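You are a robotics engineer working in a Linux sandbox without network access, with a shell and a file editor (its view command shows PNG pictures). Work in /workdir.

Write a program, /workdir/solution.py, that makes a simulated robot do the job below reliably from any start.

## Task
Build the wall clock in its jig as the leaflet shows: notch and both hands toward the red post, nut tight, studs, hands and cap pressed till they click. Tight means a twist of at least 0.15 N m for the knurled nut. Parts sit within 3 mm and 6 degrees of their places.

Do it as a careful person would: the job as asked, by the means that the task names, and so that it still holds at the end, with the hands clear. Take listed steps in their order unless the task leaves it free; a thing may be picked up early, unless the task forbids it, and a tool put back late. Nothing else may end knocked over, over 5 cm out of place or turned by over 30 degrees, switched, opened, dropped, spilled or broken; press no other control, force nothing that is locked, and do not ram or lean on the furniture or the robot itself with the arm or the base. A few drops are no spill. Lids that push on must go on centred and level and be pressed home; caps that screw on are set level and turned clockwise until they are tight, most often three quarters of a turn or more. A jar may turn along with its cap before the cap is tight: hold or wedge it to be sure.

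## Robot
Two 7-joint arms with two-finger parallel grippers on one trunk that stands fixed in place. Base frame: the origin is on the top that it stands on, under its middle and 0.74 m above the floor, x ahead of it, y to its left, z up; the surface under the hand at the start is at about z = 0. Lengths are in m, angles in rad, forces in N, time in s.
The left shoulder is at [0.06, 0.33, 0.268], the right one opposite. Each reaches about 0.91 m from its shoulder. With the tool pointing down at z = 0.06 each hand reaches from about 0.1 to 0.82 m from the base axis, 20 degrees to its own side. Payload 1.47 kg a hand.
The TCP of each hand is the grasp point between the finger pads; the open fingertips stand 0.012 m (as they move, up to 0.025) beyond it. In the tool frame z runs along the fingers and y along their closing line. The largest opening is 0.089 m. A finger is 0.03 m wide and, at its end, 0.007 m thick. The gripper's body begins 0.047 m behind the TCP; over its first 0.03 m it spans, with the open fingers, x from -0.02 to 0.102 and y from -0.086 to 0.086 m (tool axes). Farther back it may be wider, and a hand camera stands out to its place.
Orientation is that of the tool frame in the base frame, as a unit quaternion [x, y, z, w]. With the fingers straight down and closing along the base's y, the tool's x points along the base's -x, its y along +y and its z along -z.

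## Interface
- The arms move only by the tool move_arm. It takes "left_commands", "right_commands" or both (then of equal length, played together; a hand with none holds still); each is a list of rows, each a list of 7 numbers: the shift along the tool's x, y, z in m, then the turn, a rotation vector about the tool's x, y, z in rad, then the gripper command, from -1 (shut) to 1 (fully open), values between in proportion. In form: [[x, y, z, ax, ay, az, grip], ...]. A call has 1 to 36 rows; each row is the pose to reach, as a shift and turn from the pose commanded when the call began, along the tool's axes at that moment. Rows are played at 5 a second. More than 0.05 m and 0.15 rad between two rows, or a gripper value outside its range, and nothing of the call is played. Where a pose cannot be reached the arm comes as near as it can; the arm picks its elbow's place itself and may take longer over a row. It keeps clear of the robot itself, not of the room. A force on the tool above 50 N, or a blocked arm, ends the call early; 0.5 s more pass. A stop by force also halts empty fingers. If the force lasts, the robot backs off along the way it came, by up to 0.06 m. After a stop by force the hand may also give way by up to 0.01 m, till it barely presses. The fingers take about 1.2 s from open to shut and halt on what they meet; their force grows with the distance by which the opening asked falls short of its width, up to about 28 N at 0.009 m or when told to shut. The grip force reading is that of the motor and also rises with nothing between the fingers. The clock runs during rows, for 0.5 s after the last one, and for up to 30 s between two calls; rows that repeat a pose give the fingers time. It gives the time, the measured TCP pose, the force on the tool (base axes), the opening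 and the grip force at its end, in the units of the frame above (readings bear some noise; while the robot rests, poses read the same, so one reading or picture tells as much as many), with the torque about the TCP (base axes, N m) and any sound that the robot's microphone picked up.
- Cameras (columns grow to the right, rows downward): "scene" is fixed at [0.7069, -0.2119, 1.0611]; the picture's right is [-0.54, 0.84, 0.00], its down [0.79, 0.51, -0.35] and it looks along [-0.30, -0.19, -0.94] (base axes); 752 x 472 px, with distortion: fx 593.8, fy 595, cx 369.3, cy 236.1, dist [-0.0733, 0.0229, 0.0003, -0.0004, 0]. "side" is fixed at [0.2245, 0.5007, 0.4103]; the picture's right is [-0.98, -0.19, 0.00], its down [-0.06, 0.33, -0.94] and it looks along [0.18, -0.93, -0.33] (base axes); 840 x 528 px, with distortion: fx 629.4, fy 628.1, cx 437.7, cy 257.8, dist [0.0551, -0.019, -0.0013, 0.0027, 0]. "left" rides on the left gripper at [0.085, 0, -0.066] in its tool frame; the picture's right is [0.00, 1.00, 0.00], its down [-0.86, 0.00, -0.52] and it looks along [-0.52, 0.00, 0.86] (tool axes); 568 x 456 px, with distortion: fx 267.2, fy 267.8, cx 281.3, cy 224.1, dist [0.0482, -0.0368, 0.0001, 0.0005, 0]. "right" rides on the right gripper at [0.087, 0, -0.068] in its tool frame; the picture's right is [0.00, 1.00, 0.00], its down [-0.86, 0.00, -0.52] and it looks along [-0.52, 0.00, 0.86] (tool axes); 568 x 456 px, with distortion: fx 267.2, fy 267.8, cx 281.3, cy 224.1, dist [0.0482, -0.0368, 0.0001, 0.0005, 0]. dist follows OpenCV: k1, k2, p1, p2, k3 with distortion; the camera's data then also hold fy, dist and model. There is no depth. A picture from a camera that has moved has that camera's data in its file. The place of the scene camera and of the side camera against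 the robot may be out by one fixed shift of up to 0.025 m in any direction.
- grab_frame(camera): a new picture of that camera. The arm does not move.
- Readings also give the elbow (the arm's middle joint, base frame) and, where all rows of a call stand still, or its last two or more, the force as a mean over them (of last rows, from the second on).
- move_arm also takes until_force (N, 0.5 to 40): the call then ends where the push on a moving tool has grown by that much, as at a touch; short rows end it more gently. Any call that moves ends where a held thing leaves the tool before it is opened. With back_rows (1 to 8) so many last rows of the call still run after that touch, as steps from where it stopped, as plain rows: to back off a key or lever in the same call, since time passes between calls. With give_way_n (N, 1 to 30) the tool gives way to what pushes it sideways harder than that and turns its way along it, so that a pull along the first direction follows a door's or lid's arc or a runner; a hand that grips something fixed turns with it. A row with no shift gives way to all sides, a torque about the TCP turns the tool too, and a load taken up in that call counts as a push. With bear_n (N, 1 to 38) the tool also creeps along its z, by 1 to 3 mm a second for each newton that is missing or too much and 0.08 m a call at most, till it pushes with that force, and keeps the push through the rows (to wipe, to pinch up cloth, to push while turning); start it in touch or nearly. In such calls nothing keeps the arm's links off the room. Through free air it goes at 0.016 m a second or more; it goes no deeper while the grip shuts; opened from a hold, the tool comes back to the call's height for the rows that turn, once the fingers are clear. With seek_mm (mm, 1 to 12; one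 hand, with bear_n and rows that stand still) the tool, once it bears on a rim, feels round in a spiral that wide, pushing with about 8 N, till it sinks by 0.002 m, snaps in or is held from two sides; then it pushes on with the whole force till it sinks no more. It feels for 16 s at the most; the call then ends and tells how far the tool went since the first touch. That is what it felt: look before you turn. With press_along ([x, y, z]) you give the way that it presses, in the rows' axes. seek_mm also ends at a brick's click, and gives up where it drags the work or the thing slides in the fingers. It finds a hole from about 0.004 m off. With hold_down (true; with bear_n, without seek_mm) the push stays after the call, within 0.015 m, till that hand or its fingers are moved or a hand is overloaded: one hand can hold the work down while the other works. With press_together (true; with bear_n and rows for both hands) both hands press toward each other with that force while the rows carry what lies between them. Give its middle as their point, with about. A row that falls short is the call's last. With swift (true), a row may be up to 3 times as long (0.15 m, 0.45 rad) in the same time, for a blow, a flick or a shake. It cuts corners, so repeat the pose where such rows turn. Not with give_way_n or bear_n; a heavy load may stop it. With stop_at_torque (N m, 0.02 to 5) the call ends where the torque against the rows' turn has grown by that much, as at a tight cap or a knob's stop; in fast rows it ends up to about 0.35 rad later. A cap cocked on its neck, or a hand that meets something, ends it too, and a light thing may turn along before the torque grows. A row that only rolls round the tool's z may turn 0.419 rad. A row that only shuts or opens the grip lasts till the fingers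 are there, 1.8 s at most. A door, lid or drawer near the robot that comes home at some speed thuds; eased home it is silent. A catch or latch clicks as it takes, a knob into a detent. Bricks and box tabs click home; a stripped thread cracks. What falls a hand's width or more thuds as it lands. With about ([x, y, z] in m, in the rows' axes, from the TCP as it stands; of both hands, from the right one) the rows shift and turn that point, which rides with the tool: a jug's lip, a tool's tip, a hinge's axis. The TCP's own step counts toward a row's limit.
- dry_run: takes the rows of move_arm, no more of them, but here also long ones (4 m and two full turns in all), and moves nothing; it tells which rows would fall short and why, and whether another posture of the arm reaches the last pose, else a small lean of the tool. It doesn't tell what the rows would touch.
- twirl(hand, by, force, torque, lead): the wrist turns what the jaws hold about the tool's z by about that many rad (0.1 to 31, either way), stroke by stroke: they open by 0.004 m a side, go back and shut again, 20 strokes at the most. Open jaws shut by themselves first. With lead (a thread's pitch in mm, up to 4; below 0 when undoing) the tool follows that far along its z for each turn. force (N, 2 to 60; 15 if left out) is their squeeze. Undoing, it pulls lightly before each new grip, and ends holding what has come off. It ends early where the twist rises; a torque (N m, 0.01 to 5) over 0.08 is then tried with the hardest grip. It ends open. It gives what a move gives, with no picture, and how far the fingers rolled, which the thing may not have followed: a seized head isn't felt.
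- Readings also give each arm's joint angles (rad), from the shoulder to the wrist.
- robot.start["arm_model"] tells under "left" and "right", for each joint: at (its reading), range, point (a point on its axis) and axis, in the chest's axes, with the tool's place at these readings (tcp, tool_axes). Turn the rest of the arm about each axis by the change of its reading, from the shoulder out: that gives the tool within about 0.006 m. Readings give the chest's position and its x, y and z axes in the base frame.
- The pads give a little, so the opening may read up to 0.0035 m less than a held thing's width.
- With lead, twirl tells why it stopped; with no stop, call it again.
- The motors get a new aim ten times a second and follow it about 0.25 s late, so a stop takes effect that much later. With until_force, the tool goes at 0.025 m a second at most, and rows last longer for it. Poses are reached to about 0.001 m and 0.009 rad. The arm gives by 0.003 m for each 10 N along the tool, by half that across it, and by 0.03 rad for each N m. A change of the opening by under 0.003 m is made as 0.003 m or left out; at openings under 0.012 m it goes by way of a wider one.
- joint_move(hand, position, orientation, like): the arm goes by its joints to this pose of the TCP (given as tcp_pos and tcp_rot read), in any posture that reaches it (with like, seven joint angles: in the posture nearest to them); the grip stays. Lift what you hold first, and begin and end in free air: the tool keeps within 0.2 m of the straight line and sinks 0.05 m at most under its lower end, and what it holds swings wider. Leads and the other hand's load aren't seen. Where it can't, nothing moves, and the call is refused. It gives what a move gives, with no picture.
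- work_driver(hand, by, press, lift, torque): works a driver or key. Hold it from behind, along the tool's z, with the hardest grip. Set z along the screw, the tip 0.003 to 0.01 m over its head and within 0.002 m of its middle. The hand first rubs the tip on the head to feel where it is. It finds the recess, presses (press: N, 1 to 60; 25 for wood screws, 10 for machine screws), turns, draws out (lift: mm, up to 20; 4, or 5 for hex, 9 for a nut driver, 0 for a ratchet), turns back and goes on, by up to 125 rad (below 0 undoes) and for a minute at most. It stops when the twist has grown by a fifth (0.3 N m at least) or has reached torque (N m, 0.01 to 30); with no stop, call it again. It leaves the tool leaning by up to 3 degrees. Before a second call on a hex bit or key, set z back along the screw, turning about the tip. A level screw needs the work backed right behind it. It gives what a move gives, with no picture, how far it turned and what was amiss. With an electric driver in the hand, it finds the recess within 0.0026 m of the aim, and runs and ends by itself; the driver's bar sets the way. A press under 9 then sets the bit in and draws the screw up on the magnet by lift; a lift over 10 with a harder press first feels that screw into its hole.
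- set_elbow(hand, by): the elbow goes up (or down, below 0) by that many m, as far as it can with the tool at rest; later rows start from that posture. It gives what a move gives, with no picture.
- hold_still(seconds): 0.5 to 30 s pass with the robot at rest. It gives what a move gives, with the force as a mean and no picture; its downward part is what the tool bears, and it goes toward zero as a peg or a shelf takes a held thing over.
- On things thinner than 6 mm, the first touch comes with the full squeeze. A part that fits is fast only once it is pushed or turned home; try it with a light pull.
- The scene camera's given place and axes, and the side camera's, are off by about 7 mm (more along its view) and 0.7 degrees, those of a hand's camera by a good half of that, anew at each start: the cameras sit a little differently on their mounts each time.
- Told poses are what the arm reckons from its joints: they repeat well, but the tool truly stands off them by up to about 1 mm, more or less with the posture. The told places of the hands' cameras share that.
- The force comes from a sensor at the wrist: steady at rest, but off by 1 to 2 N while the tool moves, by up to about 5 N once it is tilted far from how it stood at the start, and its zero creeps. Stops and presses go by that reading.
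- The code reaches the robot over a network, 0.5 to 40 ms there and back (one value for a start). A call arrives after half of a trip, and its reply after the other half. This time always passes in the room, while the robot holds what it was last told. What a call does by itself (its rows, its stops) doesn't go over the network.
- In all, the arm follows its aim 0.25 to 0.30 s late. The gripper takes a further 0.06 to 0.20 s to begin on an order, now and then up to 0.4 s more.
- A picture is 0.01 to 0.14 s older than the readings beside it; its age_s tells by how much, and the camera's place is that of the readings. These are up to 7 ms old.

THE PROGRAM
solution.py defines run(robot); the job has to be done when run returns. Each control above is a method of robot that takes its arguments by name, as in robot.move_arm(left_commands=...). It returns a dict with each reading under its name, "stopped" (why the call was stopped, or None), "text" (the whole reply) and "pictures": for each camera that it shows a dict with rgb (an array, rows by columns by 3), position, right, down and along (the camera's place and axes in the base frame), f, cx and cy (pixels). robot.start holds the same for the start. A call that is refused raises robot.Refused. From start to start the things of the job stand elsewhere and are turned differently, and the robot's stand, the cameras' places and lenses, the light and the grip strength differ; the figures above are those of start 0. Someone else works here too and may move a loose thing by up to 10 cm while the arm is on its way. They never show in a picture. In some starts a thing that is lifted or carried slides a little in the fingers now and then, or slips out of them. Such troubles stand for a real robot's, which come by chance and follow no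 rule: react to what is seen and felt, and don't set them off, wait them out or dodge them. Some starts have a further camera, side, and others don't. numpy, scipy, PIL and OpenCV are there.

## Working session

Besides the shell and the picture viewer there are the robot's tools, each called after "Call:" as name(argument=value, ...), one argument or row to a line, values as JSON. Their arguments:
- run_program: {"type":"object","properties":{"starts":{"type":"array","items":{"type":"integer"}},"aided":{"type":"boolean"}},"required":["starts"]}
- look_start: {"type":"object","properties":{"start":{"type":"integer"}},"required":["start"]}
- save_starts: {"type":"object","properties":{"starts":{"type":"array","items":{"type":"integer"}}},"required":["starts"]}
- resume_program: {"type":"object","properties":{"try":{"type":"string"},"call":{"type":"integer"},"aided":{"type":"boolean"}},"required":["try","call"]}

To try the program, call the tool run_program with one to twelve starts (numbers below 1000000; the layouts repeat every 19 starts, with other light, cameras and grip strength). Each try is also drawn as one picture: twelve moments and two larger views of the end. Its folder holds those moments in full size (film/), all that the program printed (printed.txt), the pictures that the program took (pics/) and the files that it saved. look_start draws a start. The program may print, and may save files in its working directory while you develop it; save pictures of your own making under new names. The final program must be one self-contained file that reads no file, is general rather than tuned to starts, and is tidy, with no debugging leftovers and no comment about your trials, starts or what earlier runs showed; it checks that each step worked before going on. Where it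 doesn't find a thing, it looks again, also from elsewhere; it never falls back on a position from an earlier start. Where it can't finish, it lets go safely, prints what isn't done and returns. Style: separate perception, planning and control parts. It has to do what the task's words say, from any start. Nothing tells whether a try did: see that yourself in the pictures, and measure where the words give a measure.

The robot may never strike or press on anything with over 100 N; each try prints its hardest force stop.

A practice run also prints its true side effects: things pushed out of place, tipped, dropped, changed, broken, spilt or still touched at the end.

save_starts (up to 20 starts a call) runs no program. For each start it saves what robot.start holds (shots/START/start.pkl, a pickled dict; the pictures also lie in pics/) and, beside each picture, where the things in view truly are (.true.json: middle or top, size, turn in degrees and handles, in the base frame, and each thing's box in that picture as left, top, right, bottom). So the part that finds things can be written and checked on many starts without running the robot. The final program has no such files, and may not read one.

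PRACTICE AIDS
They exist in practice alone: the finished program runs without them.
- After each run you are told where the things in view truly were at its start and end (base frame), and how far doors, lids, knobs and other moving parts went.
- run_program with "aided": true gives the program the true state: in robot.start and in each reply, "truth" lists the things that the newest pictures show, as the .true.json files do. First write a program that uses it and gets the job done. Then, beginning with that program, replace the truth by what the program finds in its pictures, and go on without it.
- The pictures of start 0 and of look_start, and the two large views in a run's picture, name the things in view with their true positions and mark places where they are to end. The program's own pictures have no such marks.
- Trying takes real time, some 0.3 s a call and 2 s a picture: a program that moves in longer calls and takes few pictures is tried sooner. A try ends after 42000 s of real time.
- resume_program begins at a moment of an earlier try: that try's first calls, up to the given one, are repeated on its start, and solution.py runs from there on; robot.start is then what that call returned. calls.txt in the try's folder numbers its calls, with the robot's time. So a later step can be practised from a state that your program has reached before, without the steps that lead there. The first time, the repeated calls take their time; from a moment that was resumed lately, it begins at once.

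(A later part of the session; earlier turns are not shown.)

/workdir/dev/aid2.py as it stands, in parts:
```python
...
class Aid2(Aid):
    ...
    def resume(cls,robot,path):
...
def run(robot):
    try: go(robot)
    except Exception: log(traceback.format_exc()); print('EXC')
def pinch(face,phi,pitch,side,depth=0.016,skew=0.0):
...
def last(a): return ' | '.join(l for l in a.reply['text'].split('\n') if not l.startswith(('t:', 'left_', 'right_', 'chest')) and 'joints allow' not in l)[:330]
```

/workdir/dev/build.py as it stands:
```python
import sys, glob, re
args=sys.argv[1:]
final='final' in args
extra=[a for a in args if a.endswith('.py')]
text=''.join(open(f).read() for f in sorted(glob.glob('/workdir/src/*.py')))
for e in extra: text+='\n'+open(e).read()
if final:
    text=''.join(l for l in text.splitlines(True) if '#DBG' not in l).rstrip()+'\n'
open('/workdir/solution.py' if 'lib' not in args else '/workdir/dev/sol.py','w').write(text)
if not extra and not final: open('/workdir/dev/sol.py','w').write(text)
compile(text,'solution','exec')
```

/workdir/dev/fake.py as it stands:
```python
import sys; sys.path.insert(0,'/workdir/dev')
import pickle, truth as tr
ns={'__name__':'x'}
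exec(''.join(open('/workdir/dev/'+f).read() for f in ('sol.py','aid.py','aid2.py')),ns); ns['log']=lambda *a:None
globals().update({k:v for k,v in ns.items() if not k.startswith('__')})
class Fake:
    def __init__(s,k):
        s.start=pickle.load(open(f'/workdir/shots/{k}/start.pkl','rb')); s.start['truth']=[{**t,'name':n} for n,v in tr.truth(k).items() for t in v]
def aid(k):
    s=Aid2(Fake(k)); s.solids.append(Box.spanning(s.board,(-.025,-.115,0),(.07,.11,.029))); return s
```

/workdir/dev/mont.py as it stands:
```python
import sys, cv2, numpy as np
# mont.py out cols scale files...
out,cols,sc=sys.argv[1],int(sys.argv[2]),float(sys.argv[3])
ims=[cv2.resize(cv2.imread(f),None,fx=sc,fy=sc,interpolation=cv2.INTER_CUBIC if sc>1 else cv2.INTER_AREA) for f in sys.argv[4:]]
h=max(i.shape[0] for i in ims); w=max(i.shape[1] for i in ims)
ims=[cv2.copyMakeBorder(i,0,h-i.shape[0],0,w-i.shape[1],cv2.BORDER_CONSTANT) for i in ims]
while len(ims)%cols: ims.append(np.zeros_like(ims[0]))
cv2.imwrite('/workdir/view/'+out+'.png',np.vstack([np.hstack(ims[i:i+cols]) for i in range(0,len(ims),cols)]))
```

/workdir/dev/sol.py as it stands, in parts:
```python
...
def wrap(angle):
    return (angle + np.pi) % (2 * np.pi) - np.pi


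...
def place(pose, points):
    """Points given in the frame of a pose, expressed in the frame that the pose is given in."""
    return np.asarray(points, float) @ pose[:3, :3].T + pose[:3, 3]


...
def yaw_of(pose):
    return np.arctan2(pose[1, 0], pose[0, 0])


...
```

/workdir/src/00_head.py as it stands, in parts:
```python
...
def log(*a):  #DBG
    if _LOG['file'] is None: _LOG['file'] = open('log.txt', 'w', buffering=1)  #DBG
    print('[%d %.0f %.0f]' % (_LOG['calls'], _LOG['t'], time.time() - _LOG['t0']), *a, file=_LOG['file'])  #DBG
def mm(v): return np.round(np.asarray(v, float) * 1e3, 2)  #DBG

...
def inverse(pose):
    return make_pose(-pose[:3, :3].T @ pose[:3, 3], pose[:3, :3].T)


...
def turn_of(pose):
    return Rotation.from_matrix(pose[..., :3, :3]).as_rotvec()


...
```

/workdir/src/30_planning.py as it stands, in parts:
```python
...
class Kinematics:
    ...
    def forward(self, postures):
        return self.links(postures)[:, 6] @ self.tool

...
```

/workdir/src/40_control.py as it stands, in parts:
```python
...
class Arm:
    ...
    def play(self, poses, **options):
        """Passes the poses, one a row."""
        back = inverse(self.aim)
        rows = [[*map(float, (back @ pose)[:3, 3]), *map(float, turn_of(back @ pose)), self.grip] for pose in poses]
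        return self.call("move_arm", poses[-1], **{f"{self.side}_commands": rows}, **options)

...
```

```bash
cd /workdir; cut -d']' -f2- runs/019_start0/log.txt | sed 's/  */ /g' | cut -c1-250
```

```text
 A [-0.583 -0.557 0.815 2.608 -2.663 -0.99 -2.484]
 [-0.58 -0.56 0.82 2.61 -2.66 -0.99 -2.48] -> [-0.47 -0.39 0.55 2.53 -1.78 -0.39 -2. ] dev 45.59 sag 0.35 ok dq [ 0.04 0.01 -0.03 -0. -0. 0.01 -0. ] dt 1.9 
 [-0.43 -0.38 0.51 2.53 -1.79 -0.38 -2. ] -> [-0.35 -0.22 0.27 2.45 -0.89 0.22 -1.51] dev 45.79 sag 0.0 REFUSED it found no way there; nothing moved
 [-0.43 -0.38 0.51 2.53 -1.79 -0.38 -2. ] -> [-0.38 -0.25 0.33 2.47 -1.07 0.09 -1.61] dev 30.16 sag 0.0 REFUSED it found no way there; nothing moved
 [-0.43 -0.38 0.51 2.53 -1.79 -0.38 -2. ] -> [-0.34 -0.2 0.24 2.44 -0.8 0.28 -1.46] dev 54.32 sag 0.0 REFUSED it found no way there; nothing moved
 [-0.43 -0.38 0.51 2.53 -1.79 -0.38 -2. ] -> [-0.31 -0.15 0.16 2.42 -0.53 0.46 -1.31] dev 82.46 sag 0.0 REFUSED it found no way there; nothing moved
 [-0.43 -0.38 0.51 2.53 -1.79 -0.38 -2. ] -> [-0.24 -0.05 0. 2.38 0. 0.82 -1.02] dev 140.99 sag 0.0 REFUSED it found no way there; nothing moved
 [-0.43 -0.38 0.51 2.53 -1.79 -0.38 -2. ] -> [-0.58 -0.56 0.82 2.61 -2.66 -0.99 -2.48] dev 45.76 sag 0.28 ok dq [ 0.06 0.03 -0.03 -0. -0.04 0.01 0.05] dt 1.9 
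 [-0.53 -0.53 0.78 2.6 -2.7 -0.98 -2.44] -> [-0.24 -0.05 0. 2.38 0. 0.82 -1.02] dev 253.12 sag 0.0 REFUSED it found no way there; nothing moved
 [-0.53 -0.53 0.78 2.6 -2.7 -0.98 -2.44] -> [-0.58 -0.56 0.82 2.61 -2.66 -0.99 -2.48] dev 0.04 sag 0.0 ok dq [ 0.06 0.03 -0.03 -0. -0.03 0.02 0.05] dt 0.8 
 [-0.53 -0.53 0.78 2.6 -2.7 -0.97 -2.44] -> [-0.41 -0.3 0.41 2.49 -1.33 -0.09 -1.75] dev 100.78 sag 0.47 REFUSED it found no way there; nothing moved
 [-0.53 -0.53 0.78 2.6 -2.7 -0.97 -2.44] -> [-0.24 -0.05 0. 2.38 0. 0.82 -1.02] dev 252.91 sag 0.0 REFUSED it found no way there; nothing moved
 [-0.53 -0.53 0.78 2.6 -2.7 -0.97 -2.44] -> [-0.41 -0.3 0.41 2.49 -1.33 -0.09 -1.75] dev 100.78 sag 0.47 REFUSED it found no way there; nothing moved
 [-0.53 -0.53 0.78 2.6 -2.7 -0.97 -2.44] -> [-0.58 -0.56 0.82 2.61 -2.66 -0.99 -2.48] dev 0.03 sag 0.0 ok dq [ 0.06 0.03 -0.03 -0. -0.03 0.02 0.05] dt 0.8 
```

```bash
cd /workdir; ls runs | tail -5; ls runs/019_start0; tail -3 runs/019_start0/log.txt | cut -c1-200; cat runs/019_start0/printed.txt | tail; ps aux --sort=-%cpu | head -5; grep -n 'park' runs/009_start0/log.txt | head -3 | cut -c1-300
cat > dev/t9.py <<'E'
from fake import *
s=aid(0); K=s.arm.kinematics
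A=np.array([-0.583,-0.557,0.815,2.608,-2.663,-0.99,-2.484]); B=np.array([-0.24,-0.05,0,2.375,0,0.818,-1.02])
for t in np.linspace(0,1,13):
    T=K.forward(A+t*(B-A))[0]; print(round(t,2),T[:3,3],T[:3,2],round(np.degrees(np.arccos(-T[2,2]))))
E
cd dev; python3 t9.py
```

```text
015_start0
016_start0
017_start0
018_start0
019_start0
log.txt
printed.txt
solution.py
[411 0 125] [-0.53 -0.53  0.78  2.6  -2.7  -0.97 -2.44] -> [-0.24 -0.05  0.    2.38  0.    0.82 -1.02] dev 252.91 sag 0.0 REFUSED it found no way there; nothing moved
[411 0 125] [-0.53 -0.53  0.78  2.6  -2.7  -0.97 -2.44] -> [-0.41 -0.3   0.41  2.49 -1.33 -0.09 -1.75] dev 100.78 sag 0.47 REFUSED it found no way there; nothing moved
[411 0 126] [-0.53 -0.53  0.78  2.6  -2.7  -0.97 -2.44] -> [-0.58 -0.56  0.82  2.61 -2.66 -0.99 -2.48] dev 0.03 sag 0.0 ok dq [ 0.06  0.03 -0.03 -0.   -0.03  0.02  0.05] dt 0.8 
USER       PID %CPU %MEM    VSZ   RSS TTY      STAT START   TIME COMMAND
root         1  0.1  0.3  65052 13304 ?        S<Ll Jan01   1:47 /process_api --firecracker-init --addr 0.0.0.0:2024 --max-ws-buffer-size 32768 --block-local-connections --log-vsock-port 5002 --control-vsock-port 5001 --listen-vsock-port 2024 --tcp-readiness-only --auth-required
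root        41  0.0  0.0      0     0 ?        S    Jan01   0:04 [kcompactd0]
root      3691  0.0  0.0      0     0 ?        I    10:54   0:00 [kworker/0:2-events]
1:[0 0 0] park [-0.0651  0.5465  0.42  ] [array([ 0.569,  0.213,  0.182,  1.557, -0.037,  1.377, -2.381]), array([-2.0778, -0.6973, -0.0091,  2.0796, -0.006 ,  1.7592, -2.3331])]
0.0 [ 0.2289 -0.2251  0.1595] [ 0.0029  0.0006 -1.    ] 0
0.08 [ 0.2852 -0.1771  0.1655] [ 0.1871  0.1915 -0.9635] 16
0.17 [ 0.3479 -0.1459  0.1877] [ 0.3776  0.3059 -0.874 ] 29
0.25 [ 0.4121 -0.1374  0.2187] [ 0.5544  0.3317 -0.7633] 40
0.33 [ 0.4721 -0.1532  0.2501] [ 0.6966  0.2736 -0.6633] 48
0.42 [ 0.5222 -0.1907  0.2743] [ 0.7862  0.1518 -0.599 ] 53
0.5 [ 0.5578 -0.2434  0.2857] [ 0.811  -0.0027 -0.585 ] 54
0.58 [ 0.5759 -0.3029  0.2818] [ 0.7671 -0.1536 -0.6229] 51
0.67 [ 0.5758 -0.3595  0.2633] [ 0.6604 -0.2667 -0.7019] 45
0.75 [ 0.5594 -0.4049  0.2339] [ 0.5062 -0.3154 -0.8027] 37
0.83 [ 0.5312 -0.4329  0.1991] [ 0.327  -0.2852 -0.901 ] 26
0.92 [ 0.4972 -0.4407  0.1654] [ 0.1491 -0.1756 -0.9731] 13
1.0 [ 0.4641 -0.4289  0.1386] [-0.0014  0.0003 -1.    ] 0
```

```bash
cd /workdir
grep -h -B2 -A2 'refused\|POSTURE' runs/0{07,08,09,10,11,12,13,14,15,16,17}_*/log.txt | cut -c1-220 | head -60; echo; sed -n '18,28p' runs/016_start0/log.txt | cut -c1-160; grep -n 'joint_move' runs/018_start0/calls.txt | tail -3; head -c 1500 runs/018_start0/calls.txt
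```

```text
[0 0 4] park [-0.0649 -0.5465  0.42  ] [array([ 0.721,  0.03 ,  0.11 ,  1.761, -0.003,  1.349, -2.313]), array([ 0.1717, -1.1351,  0.0599,  1.7311,  0.6404,  2.1066, -2.5468]), array([-0.8936, -0.5358, -0.4956,  1.579 , 
[1 5 6]     joint_move  p [279.1 -99.2 526.5]  F [ 0.2  0.3 -0.3] w 88.7 
[2 5 6] refused it found no way there; nothing moved [ 0.1717 -1.1351  0.0599  1.7311  0.6404  2.1066 -2.5468]
[2 5 6] NO WAY
[3 8 8]     joint_move  p [360.4 241.7 285.6]  F [-0.1  0.1  0.3] w 88.7 
--
[42 56 40]     hold_still {'seconds': 0.5} p [299.6 117.9  91.7]  F [-0.4 -0.2  0.6] w 88.7 
[44 58 41]     joint_move  p [191.8 -24.7  92.2]  F [-0.2  0.   0.6] w 88.7 
[44 58 41] POSTURE differs [ 1.009 -0.028  0.197  2.494  0.038  0.744 -2.857] [ 1.2606 -0.0289 -0.0575  2.4952  0.0301  0.7437 -2.8519]
[45 59 42]     hold_still {'seconds': 0.5} p [192.3 -23.4  91.7]  F [-0.3 -0.1  0.4] w 88.7 
[47 62 44]     joint_move  p [199.1  35.7  92.2]  F [-0.6  0.   0.4] w 88.7 

[303 481 353]     move_arm  p [ 536.6 -249.4   25.9]  F [-0.2  0.   0.1] w 11.8 
[304 482 354]     hold_still {'seconds': 0.5} p [ 536.6 -249.4   25.9]  F [-0.1  0.1  0. ] w 11.8 
[304 482 354] held [-16.44  -0.32  19.71] [0.9988 0.0009 0.0497] 11.8
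[305 483 355]     move_arm  p [ 535.7 -249.2   65.8]  F [-0.1  0.   0.2] w 11.8 
[306 484 356]     hold_still {'seconds': 0.5} p [ 536.  -249.2   65.6]  F [-0.2 -0.2  0.1] w 11.8 
[307 484 357] [(2, 14, np.float64(0.22)), (2, 28, np.float64(0.2)), (2, 42, np.float64(0.22)), (2, 56, np.float64(0.38)), (2, 70, np.float64(0.98)), (3, -70, np
[308 486 360]     joint_move  p [ 536.2 -249.1  166.2]  F [0.  0.  0.2] w 11.8 
[309 488 362]     joint_move  p [ 506.4 -306.8  134.4]  F [-0.6 -0.2  0. ] w 11.8 
[310 490 365]     joint_move  p [ 536.  -323.9  209.3]  F [-1.  -0.1  0.7] w 11.8 
[311 492 366]     joint_move  p [ 535.2 -324.   108.1]  F [-0.9 -0.4  0.5] w 11.8 
[312 492 367]     hold_still {'seconds': 0.5} p [ 535.6 -323.7  108.3]  F [-1.1 -0.2  0.8] w 11.8 
433:433 629.6 s joint_move
434:434 631.4 s joint_move
449:449 644.5 s joint_move
1 2.1 s joint_move
2 3.9 s joint_move
3 5.6 s joint_move
4 7.4 s joint_move
5 8.4 s hold_still
6 8.4 s grab_frame
7 10.8 s joint_move
8 11.8 s hold_still
9 11.8 s grab_frame
10 14.0 s joint_move
11 15.0 s hold_still
12 15.0 s grab_frame
13 17.6 s joint_move
14 18.6 s hold_still
15 18.6 s grab_frame
16 22.1 s joint_move
17 23.1 s hold_still
18 23.1 s grab_frame
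19 24.7 s joint_move
20 25.7 s hold_still
21 25.7 s grab_frame
22 27.5 s joint_move
23 29.3 s joint_move
24 30.3 s hold_still
25 30.3 s grab_frame
26 32.0 s joint_move
27 33.6 s joint_move
28 34.6 s hold_still
29 34.6 s grab_frame
30 35.7 s hold_still
31 37.4 s move_arm
32 40.0 s joint_move
33 40.9 s move_arm
34 41.9 s hold_still
35 41.9 s grab_frame
36 42.9 s move_arm
37 43.9 s hold_still
38 43.9 s grab_frame
39 44.7 s move_arm
40 45.8 s move_arm
41 47.2 s move_arm
42 48.2 s hold_still
43 49.0 s move_arm
44 50.0 s hold_still
45 50.0 s grab_frame
46 52.3 s joint_move
47 54.5 s joint_move
48 55.9 s joint_move
49 57.0 s hold_still
50 57.0 s grab_frame
51 58.0 s hold_still
52 59.1 s move_arm
53 60.3 s move_arm
54 61.7 s move_arm
55 65.7 s move_arm
56 66.7 s hold_still
57 66.7 s grab_frame
58 68.2 s move_arm
59 69.4 s move_arm
60 70.6 s move_arm
61 71.8 s move_arm
62 77.2 s move_arm
63 78.2 s hold_still
64 78.2 s grab_frame
65 79.8 s move_arm
66 80.9 s move_arm
67 82.1 s move_arm
68 83.6 s move_arm
69 84.6 s hold_still
70 84.6 s grab_frame
71 85.4 s move_arm
72 86.5 s move_arm
73 87.7 s move_arm
74 88.8 s move_arm
75 90.0 sgrep: runs/008_*/log.txt: No such file or directory
```

```bash
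cd /workdir; python3 - <<'E'
p='src/00_head.py'; s=open(p).read()
s=s.replace('''def mm(v):''','''def _watch(limit):  #DBG
    import threading, os, ctypes  #DBG
    main = threading.get_ident()  #DBG
    def bark():  #DBG
        time.sleep(limit); log('WATCHDOG'); ctypes.pythonapi.PyThreadState_SetAsyncExc(ctypes.c_ulong(main), ctypes.py_object(KeyboardInterrupt)); time.sleep(60); os._exit(3)  #DBG
    threading.Thread(target=bark, daemon=True).start()  #DBG
def mm(v):''')
open(p,'w').write(s)
p='dev/aid2.py'; s=open(p).read()
s=s.replace('''    try: go(robot)
    except Exception:''','''    _watch(900)
    try: go(robot)
    except BaseException:''')
open(p,'w').write(s)
E
cat > dev/e14.py <<'E'
def go(robot):
    s=Aid2.resume(robot,'/workdir/runs/018_start0/state_hour_in.pk'); a=s.arm; a.aim=a.pose; a.grip=-1; K=a.kinematics
    A=a.posture; B=np.array([-0.24,-0.05,0,2.375,0,0.818,-1.02]); log('A',A)
    def jm(q,like=True):
        P=K.forward(q)[0]; q0=a.posture
        try:
            a.reply=robot.joint_move(hand='right',position=[*map(float,P[:3,3])],orientation=[*map(float,Rotation.from_matrix(P[:3,:3]).as_quat())],**({'like':[*map(float,q)]} if like else {})); r='ok dq %s %s'%(np.round(a.posture-q,2),last(a)); a.aim=a.pose; ok=True
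        except robot.Refused as e: r='REFUSED '+str(e); ok=False
        log(np.round(q0,2),'->',np.round(q,2),r); return ok
    for t in (0.33,0.36,0.39,0.42,0.45,0.48,0.51,0.54,0.57,0.6,0.7,0.8,1): jm(A+t*(B-A))
    jm(A+.33*(B-A))
    back=inverse(a.aim); rows=[[*map(float,(back@p)[:3,3]),*map(float,turn_of(back@p)),-1] for p in K.forward(A+np.linspace(.35,.7,12)[:,None]*(B-A))]
    log('DRY',robot.dry_run(right_commands=rows)['text'][:1500])
    for t0,t1 in ((.35,.45),(.47,.55),(.57,.7),(.72,.85)):
        a.play(list(K.forward(A+np.linspace(t0,t1,6)[:,None]*(B-A)))); log('CART',t1,a.posture,A+t1*(B-A))
    for t in (0.85,0.7,0.6,0.5,0.4,0.3,0.7,0.3): jm(A+t*(B-A))
E
python3 dev/build.py dev/aid.py dev/aid2.py dev/e14.py
```

```text
(no output)
```

Call:
resume_program(
  try="018_start0",
  call=448,
)

```text
start 0: the program ran to its end; ended at 656 s after 16 calls; force stops 0; side effects: clock minute is still touched; picture: runs/020_start0/film.png
truly, at the start (base frame, m): steel hanger middle [0.224, -0.141, 0.023], turned 45.0 degrees; rubber washer middle [0.354, -0.269, 0.024], turned 135.0 degrees; poured clock face middle [0.636, -0.592, 0.043], turned 104.0 degrees; brass washer middle [0.317, -0.233, 0.023], turned 135.0 degrees; knurled nut middle [0.146, -0.052, 0.005], turned 89.0 degrees; hour stud middle [0.417, -0.111, 0.006], turned -117.0 degrees; hour stud middle [0.334, -0.421, 0.006], turned 151.0 degrees; hour stud middle [0.52, -0.254, 0.006], turned 13.0 degrees; hour stud middle [0.257, -0.405, 0.006], turned -51.0 degrees; short hour hand middle [0.295, -0.291, 0.026], turned 45.0 degrees; long minute hand middle [0.21, -0.207, 0.026], turned 45.0 degrees; white cap middle [0.196, -0.318, 0.006], turned 131.0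 degrees; leaflet middle [0.268, -0.665, 0.133], turned 144.0 degrees; clock movement middle [0.463, -0.428, 0.075], turned 135.0 degrees; parts board middle [0.279, -0.202, 0.011], turned 135.0 degrees
truly, at the end (base frame, m): steel hanger middle [0.448, -0.442, 0.062], turned 135.0 degrees; rubber washer middle [0.463, -0.428, 0.064], turned 135.0 degrees; poured clock face middle [0.463, -0.428, 0.068], turned 135.0 degrees; brass washer middle [0.462, -0.428, 0.072], turned 134.0 degrees; knurled nut middle [0.463, -0.428, 0.078], turned -12.0 degrees; hour stud middle [0.417, -0.111, 0.006], turned -117.0 degrees; hour stud middle [0.334, -0.421, 0.006], turned 151.0 degrees; hour stud middle [0.519, -0.371, 0.074], turned 63.0 degrees; hour stud middle [0.257, -0.405, 0.006], turned -51.0 degrees; short hour hand middle [0.451, -0.44, 0.089], turned 136.0 degrees; long minute hand middle [0.444, -0.448, 0.114], turned 135.0 degrees; white cap middle [0.196, -0.318, 0.006], turned 131.0 degrees; clock movement middle [0.463, -0.428, 0.075], turned 135.0 degrees; drying stand middle [0.636, -0.592, 0.02], turned 104.0 degrees; leaflet middle [0.268, -0.665, 0.133], turned 144.0 degrees; parts board middle [0.279, -0.202, 0.011], turned 135.0 degrees
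EXC
```

```bash
cd /workdir; cut -d']' -f2- runs/020_start0/log.txt | sed 's/  */ /g' | cut -c1-450
```

```text
 A [-0.583 -0.557 0.815 2.608 -2.663 -0.99 -2.484]
 [-0.58 -0.56 0.82 2.61 -2.66 -0.99 -2.48] -> [-0.47 -0.39 0.55 2.53 -1.78 -0.39 -2. ] ok dq [ 0.04 0.01 -0.03 -0. -0. 0.01 -0. ] 
 [-0.43 -0.38 0.51 2.53 -1.79 -0.38 -2. ] -> [-0.46 -0.37 0.52 2.52 -1.7 -0.34 -1.96] ok dq [ 0.04 0. -0.03 0.01 0.01 0.01 -0.01] 
 [-0.42 -0.37 0.49 2.53 -1.7 -0.32 -1.97] -> [-0.45 -0.36 0.5 2.52 -1.62 -0.28 -1.91] ok dq [ 0.01 0.01 -0.01 -0. -0.01 0. 0.01] 
 [-0.44 -0.35 0.48 2.51 -1.64 -0.28 -1.91] -> [-0.44 -0.34 0.47 2.51 -1.54 -0.23 -1.87] ok dq [ 0.01 -0. -0. 0. -0. 0. 0. ] 
 [-0.43 -0.35 0.47 2.51 -1.54 -0.23 -1.87] -> [-0.43 -0.33 0.45 2.5 -1.46 -0.18 -1.83] ok dq [-0.01 -0. 0.01 -0.01 -0.03 0. 0.03] 
 [-0.44 -0.33 0.46 2.5 -1.49 -0.18 -1.79] -> [-0.42 -0.31 0.42 2.5 -1.38 -0.12 -1.78] ok dq [-0. -0. 0. -0.01 -0.06 0. 0.05] 
 [-0.42 -0.31 0.42 2.49 -1.44 -0.12 -1.73] -> [-0.41 -0.3 0.4 2.49 -1.3 -0.07 -1.74] ok dq [ 0.03 0.01 -0.03 -0. -0.01 0.01 0. ] 
 [-0.38 -0.29 0.37 2.49 -1.31 -0.06 -1.74] -> [-0.4 -0.28 0.37 2.48 -1.22 -0.01 -1.69] ok dq [ 0.01 0. -0.01 -0. -0.02 0. 0.02] 
 [-0.38 -0.28 0.36 2.48 -1.25 -0.01 -1.68] -> [-0.39 -0.27 0.35 2.48 -1.15 0.04 -1.65] ok dq [ 0.01 -0. -0.01 -0. -0.01 0. 0. ] 
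 [-0.38 -0.27 0.34 2.48 -1.16 0.04 -1.65] -> [-0.38 -0.25 0.33 2.47 -1.07 0.09 -1.61] ok dq [ 0.01 0. -0.01 -0. -0.01 0.01 0.01] 
 [-0.37 -0.25 0.32 2.47 -1.07 0.1 -1.6 ] -> [-0.34 -0.2 0.24 2.44 -0.8 0.28 -1.46] ok dq [-0.01 0. 0.01 -0. 0.01 0. -0. ] 
 [-0.35 -0.2 0.25 2.44 -0.79 0.28 -1.46] -> [-0.31 -0.15 0.16 2.42 -0.53 0.46 -1.31] ok dq [-0.04 -0. 0.04 0. 0.02 -0.01 -0.02] 
 [-0.35 -0.16 0.2 2.43 -0.52 0.45 -1.33] -> [-0.24 -0.05 0. 2.38 0. 0.82 -1.02] ok dq [-0.14 -0. 0.13 0. 0.01 0. -0. ] 
 [-0.38 -0.05 0.13 2.38 0.01 0.82 -1.02] -> [-0.47 -0.39 0.55 2.53 -1.78 -0.39 -2. ] REFUSED it found no way there; nothing moved
 DRY every row is in reach
 Traceback (most recent call last):
 File "solution.py", line 1170, in run
 try: go(robot)
 ~~^^^^^^^
 File "solution.py", line 1194, in go
*(B-A)))); log('CART',t1,a.posture,A+t1*(B-A))
 ~~~~~~^^^^^^^^^^^^^^^^^^^^^^^^^^^^^^^^^^^^^^^^^^^^^^^^^^^^^^^
 File "solution.py", line 955, in play
, **{f"{self.side}_commands": rows}, **options)
 ~~~~~~~~~^^^^^^^^^^^^^^^^^^^^^^^^^^^^^^^^^^^^^^^^^^^^^^^^^^^^^^^^^^^^^^^^^^^^^
 File "solution.py", line 943, in call
 self.reply = getattr(self.robot, control)(**arguments)
 ~~~~~~~~~~~~~~~~~~~~~~~~~~~~^^^^^^^^^^^^^
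 ~~~~~~~~~~~~^^
)
Refused: row 1 steps farther than a row can; nothing moved
```

```bash
cd /workdir
python3 dev/mont.py a 4 0.52 $(for k in 0 1 2 3 4 5 6 7 8 9 10 11 12 13 14 15 16 17 18 32; do echo shots/$k/pics/000_scene.png; done); ls shots/1/pics shots/2/pics
```

```text
shots/1/pics:
000_left.json
000_left.png
000_left.true.json
000_right.json
000_right.png
000_right.true.json
000_scene.json
000_scene.png
000_scene.true.json
000_side.json
000_side.png
000_side.true.json

shots/2/pics:
000_left.json
000_left.png
000_left.true.json
000_right.json
000_right.png
000_right.true.json
000_scene.json
000_scene.png
000_scene.true.json
000_side.json
000_side.png
000_side.true.json
```

View /workdir/view/a.png

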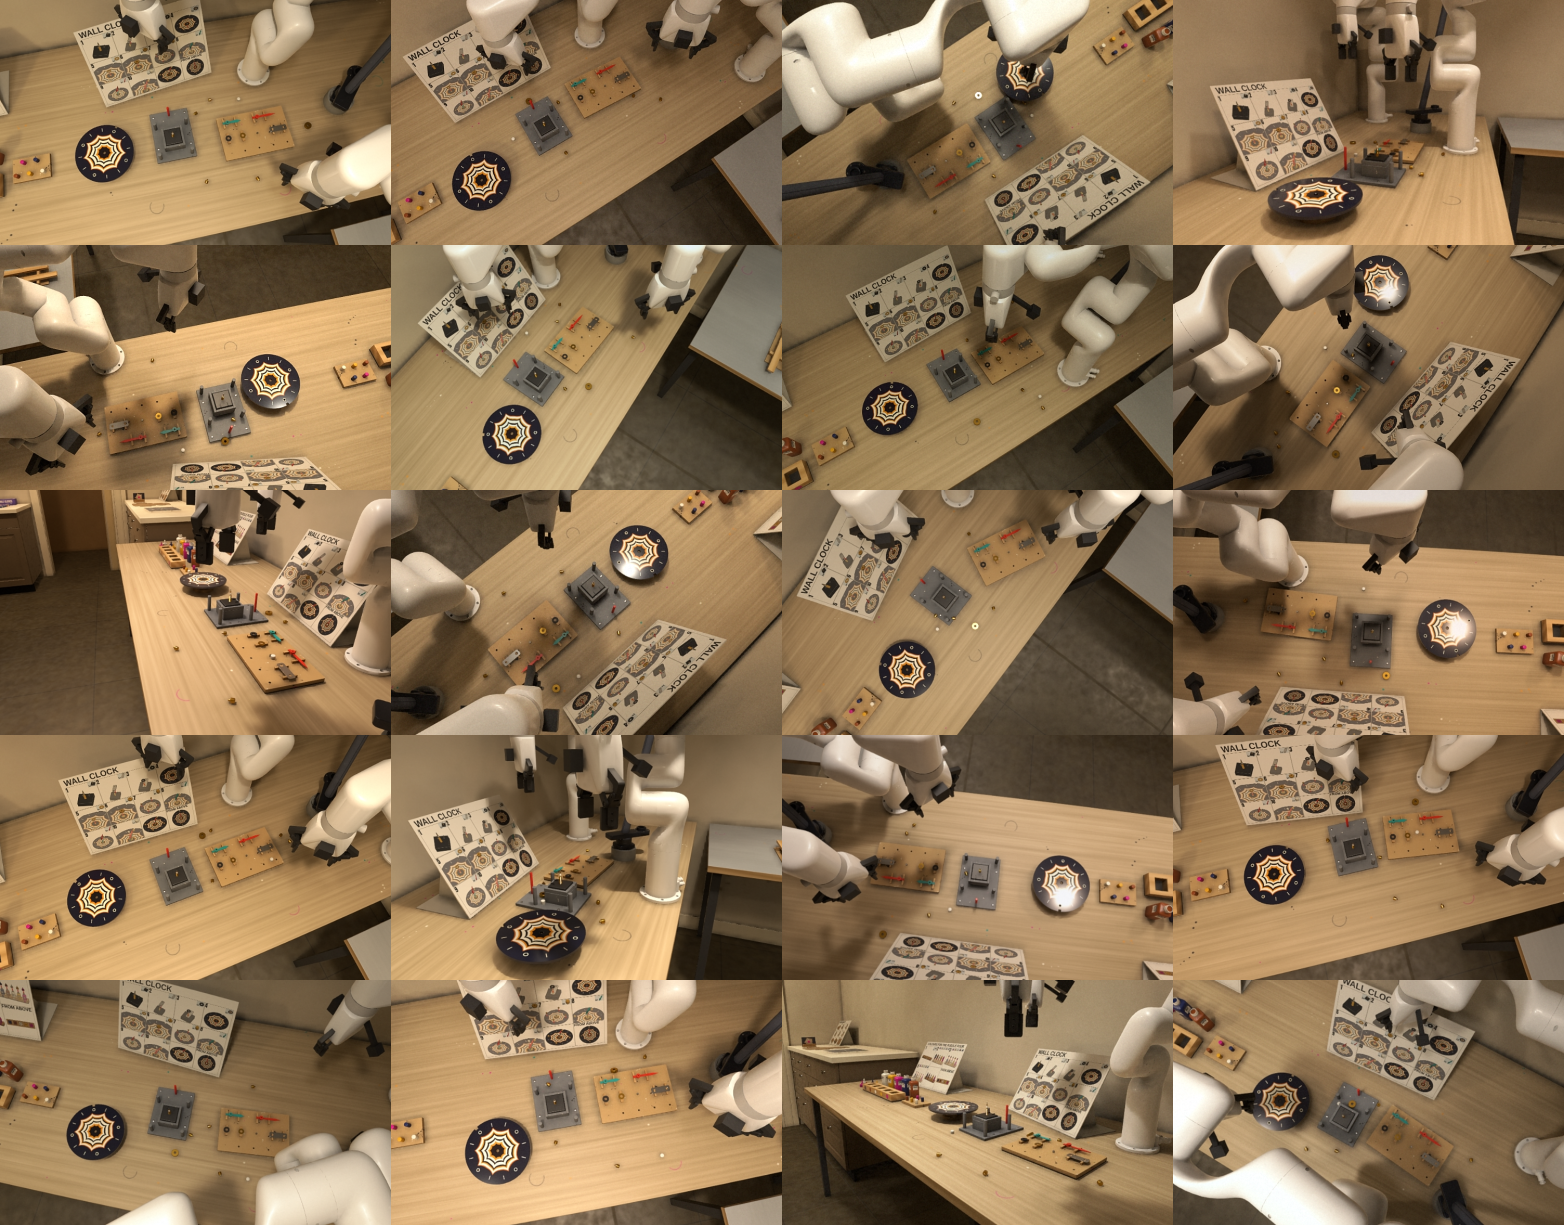

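```bash
cd /workdir; python3 dev/mont.py a 8 0.35 $(for k in 0 1 2 3 4 5 6 7 8 9 10 11 12 13 14 15 16 17 18 32; do echo shots/$k/pics/000_left.png shots/$k/pics/000_right.png; done); cd dev; python3 - <<'E'
from fake import *
for k in range(19):
    s=aid(k); st=s.robot.start; J=inverse(s.jig)
    l=s.T.get('leaflet',[{'centre':[0,0,0],'yaw':0}])[0]
    print(k,s.side,'jig',s.jig[:2,3],'L',np.round(st['left_tcp_pos'],2),'R',np.round(st['right_tcp_pos'],2),'shoulder',place(J,s.arm.kinematics.shoulder)[:2].round(2),'far',place(J,s.far.kinematics.shoulder)[:2].round(2),'leaf',place(J,l['centre'])[:2].round(2),round(np.degrees(wrap(np.radians(l['yaw']+90)-yaw_of(s.jig)))),list(st['pictures']))
E
```

```text
0 right jig [ 0.463 -0.428] L [ 0.46 -0.03  0.31] R [ 0.37 -0.55  0.39] shoulder [ 0.22 -0.35] far [-0.25 -0.82] leaf [0.31 0.03] 9 ['scene', 'right', 'left', 'side']
1 right jig [ 0.499 -0.392] L [ 0.32 -0.05  0.38] R [ 0.42 -0.49  0.29] shoulder [ 0.27 -0.35] far [-0.2  -0.82] leaf [0.31 0.07] 2 ['scene', 'right', 'left', 'side']
2 left jig [0.357 0.251] L [0.36 0.41 0.33] R [ 0.49 -0.05  0.34] shoulder [-0.27 -0.15] far [ 0.2  -0.62] leaf [0.29 0.01] -1 ['scene', 'right', 'left', 'side']
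3 left jig [0.463 0.428] L [0.42 0.48 0.29] R [0.39 0.04 0.35] shoulder [-0.22 -0.35] far [ 0.25 -0.82] leaf [ 0.32 -0.02] -10 ['scene', 'right', 'left', 'side']
4 left jig [0.498 0.393] L [0.34 0.42 0.38] R [0.32 0.04 0.37] shoulder [-0.27 -0.35] far [ 0.2  -0.82] leaf [-0.07 -0.63] 135 ['scene', 'right', 'left', 'side']
5 right jig [ 0.534 -0.428] L [ 0.5  -0.02  0.31] R [ 0.39 -0.51  0.29] shoulder [ 0.27 -0.4 ] far [-0.2  -0.87] leaf [ 0.29 -0.1 ] 0 ['scene', 'right', 'left', 'side']
6 left jig [0.498 0.463] L [0.37 0.45 0.39] R [0.39 0.03 0.32] shoulder [-0.22 -0.4 ] far [ 0.25 -0.87] leaf [-0.02 -0.68] 135 ['scene', 'right', 'left', 'side']
7 left jig [0.428 0.322] L [0.37 0.39 0.34] R [0.46 0.02 0.36] shoulder [-0.27 -0.25] far [ 0.2  -0.72] leaf [ 0.29 -0.03] -6 ['scene', 'right', 'left', 'side']
8 right jig [ 0.499 -0.392] L [ 0.39 -0.03  0.32] R [ 0.42 -0.48  0.3 ] shoulder [ 0.27 -0.35] far [-0.2  -0.82] leaf [ 0.32 -0.06] -3 ['scene', 'right', 'left', 'side']
9 left jig [0.498 0.393] L [0.38 0.42 0.37] R [0.39 0.02 0.39] shoulder [-0.27 -0.35] far [ 0.2  -0.82] leaf [ 0.31 -0.11] 0 ['scene', 'right', 'left', 'side']
10 right jig [ 0.463 -0.428] L [ 0.38 -0.07  0.37] R [ 0.33 -0.5   0.38] shoulder [ 0.22 -0.35] far [-0.25 -0.82] leaf [0.31 0.04] 13 ['scene', 'right', 'left', 'side']
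11 left jig [0.428 0.393] L [0.35 0.52 0.37] R [0.39 0.02 0.37] shoulder [-0.22 -0.3 ] far [ 0.25 -0.77] leaf [ 0.3  -0.09] -1 ['scene', 'right', 'left', 'side']
12 right jig [ 0.499 -0.392] L [ 0.39 -0.04  0.33] R [ 0.33 -0.5   0.38] shoulder [ 0.27 -0.35] far [-0.2  -0.82] leaf [0.3  0.05] -3 ['scene', 'right', 'left', 'side']
13 left jig [0.357 0.251] L [0.37 0.52 0.32] R [0.39 0.03 0.31] shoulder [-0.27 -0.15] far [ 0.2  -0.62] leaf [ 0.29 -0.02] 3 ['scene', 'right', 'left', 'side']
14 left jig [0.498 0.393] L [0.33 0.36 0.35] R [0.38 0.08 0.31] shoulder [-0.27 -0.35] far [ 0.2  -0.82] leaf [ 0.33 -0.04] 0 ['scene', 'right', 'left', 'side']
15 right jig [ 0.463 -0.428] L [ 0.39 -0.05  0.3 ] R [ 0.39 -0.51  0.32] shoulder [ 0.22 -0.35] far [-0.25 -0.82] leaf [0.26 0.13] -7 ['scene', 'right', 'left', 'side']
16 left jig [0.463 0.428] L [0.19 0.71 0.36] R [0.32 0.05 0.39] shoulder [-0.22 -0.35] far [ 0.25 -0.82] leaf [-0.02 -0.63] 135 ['scene', 'right', 'left', 'side']
17 right jig [ 0.428 -0.392] L [ 0.32 -0.05  0.39] R [ 0.39 -0.53  0.39] shoulder [ 0.22 -0.3 ] far [-0.25 -0.77] leaf [0.29 0.  ] -2 ['scene', 'right', 'left', 'side']
18 right jig [ 0.534 -0.428] L [ 0.46 -0.01  0.35] R [ 0.39 -0.45  0.37] shoulder [ 0.27 -0.4 ] far [-0.2  -0.87] leaf [ 0.31 -0.06] -14 ['scene', 'right', 'left', 'side']
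```

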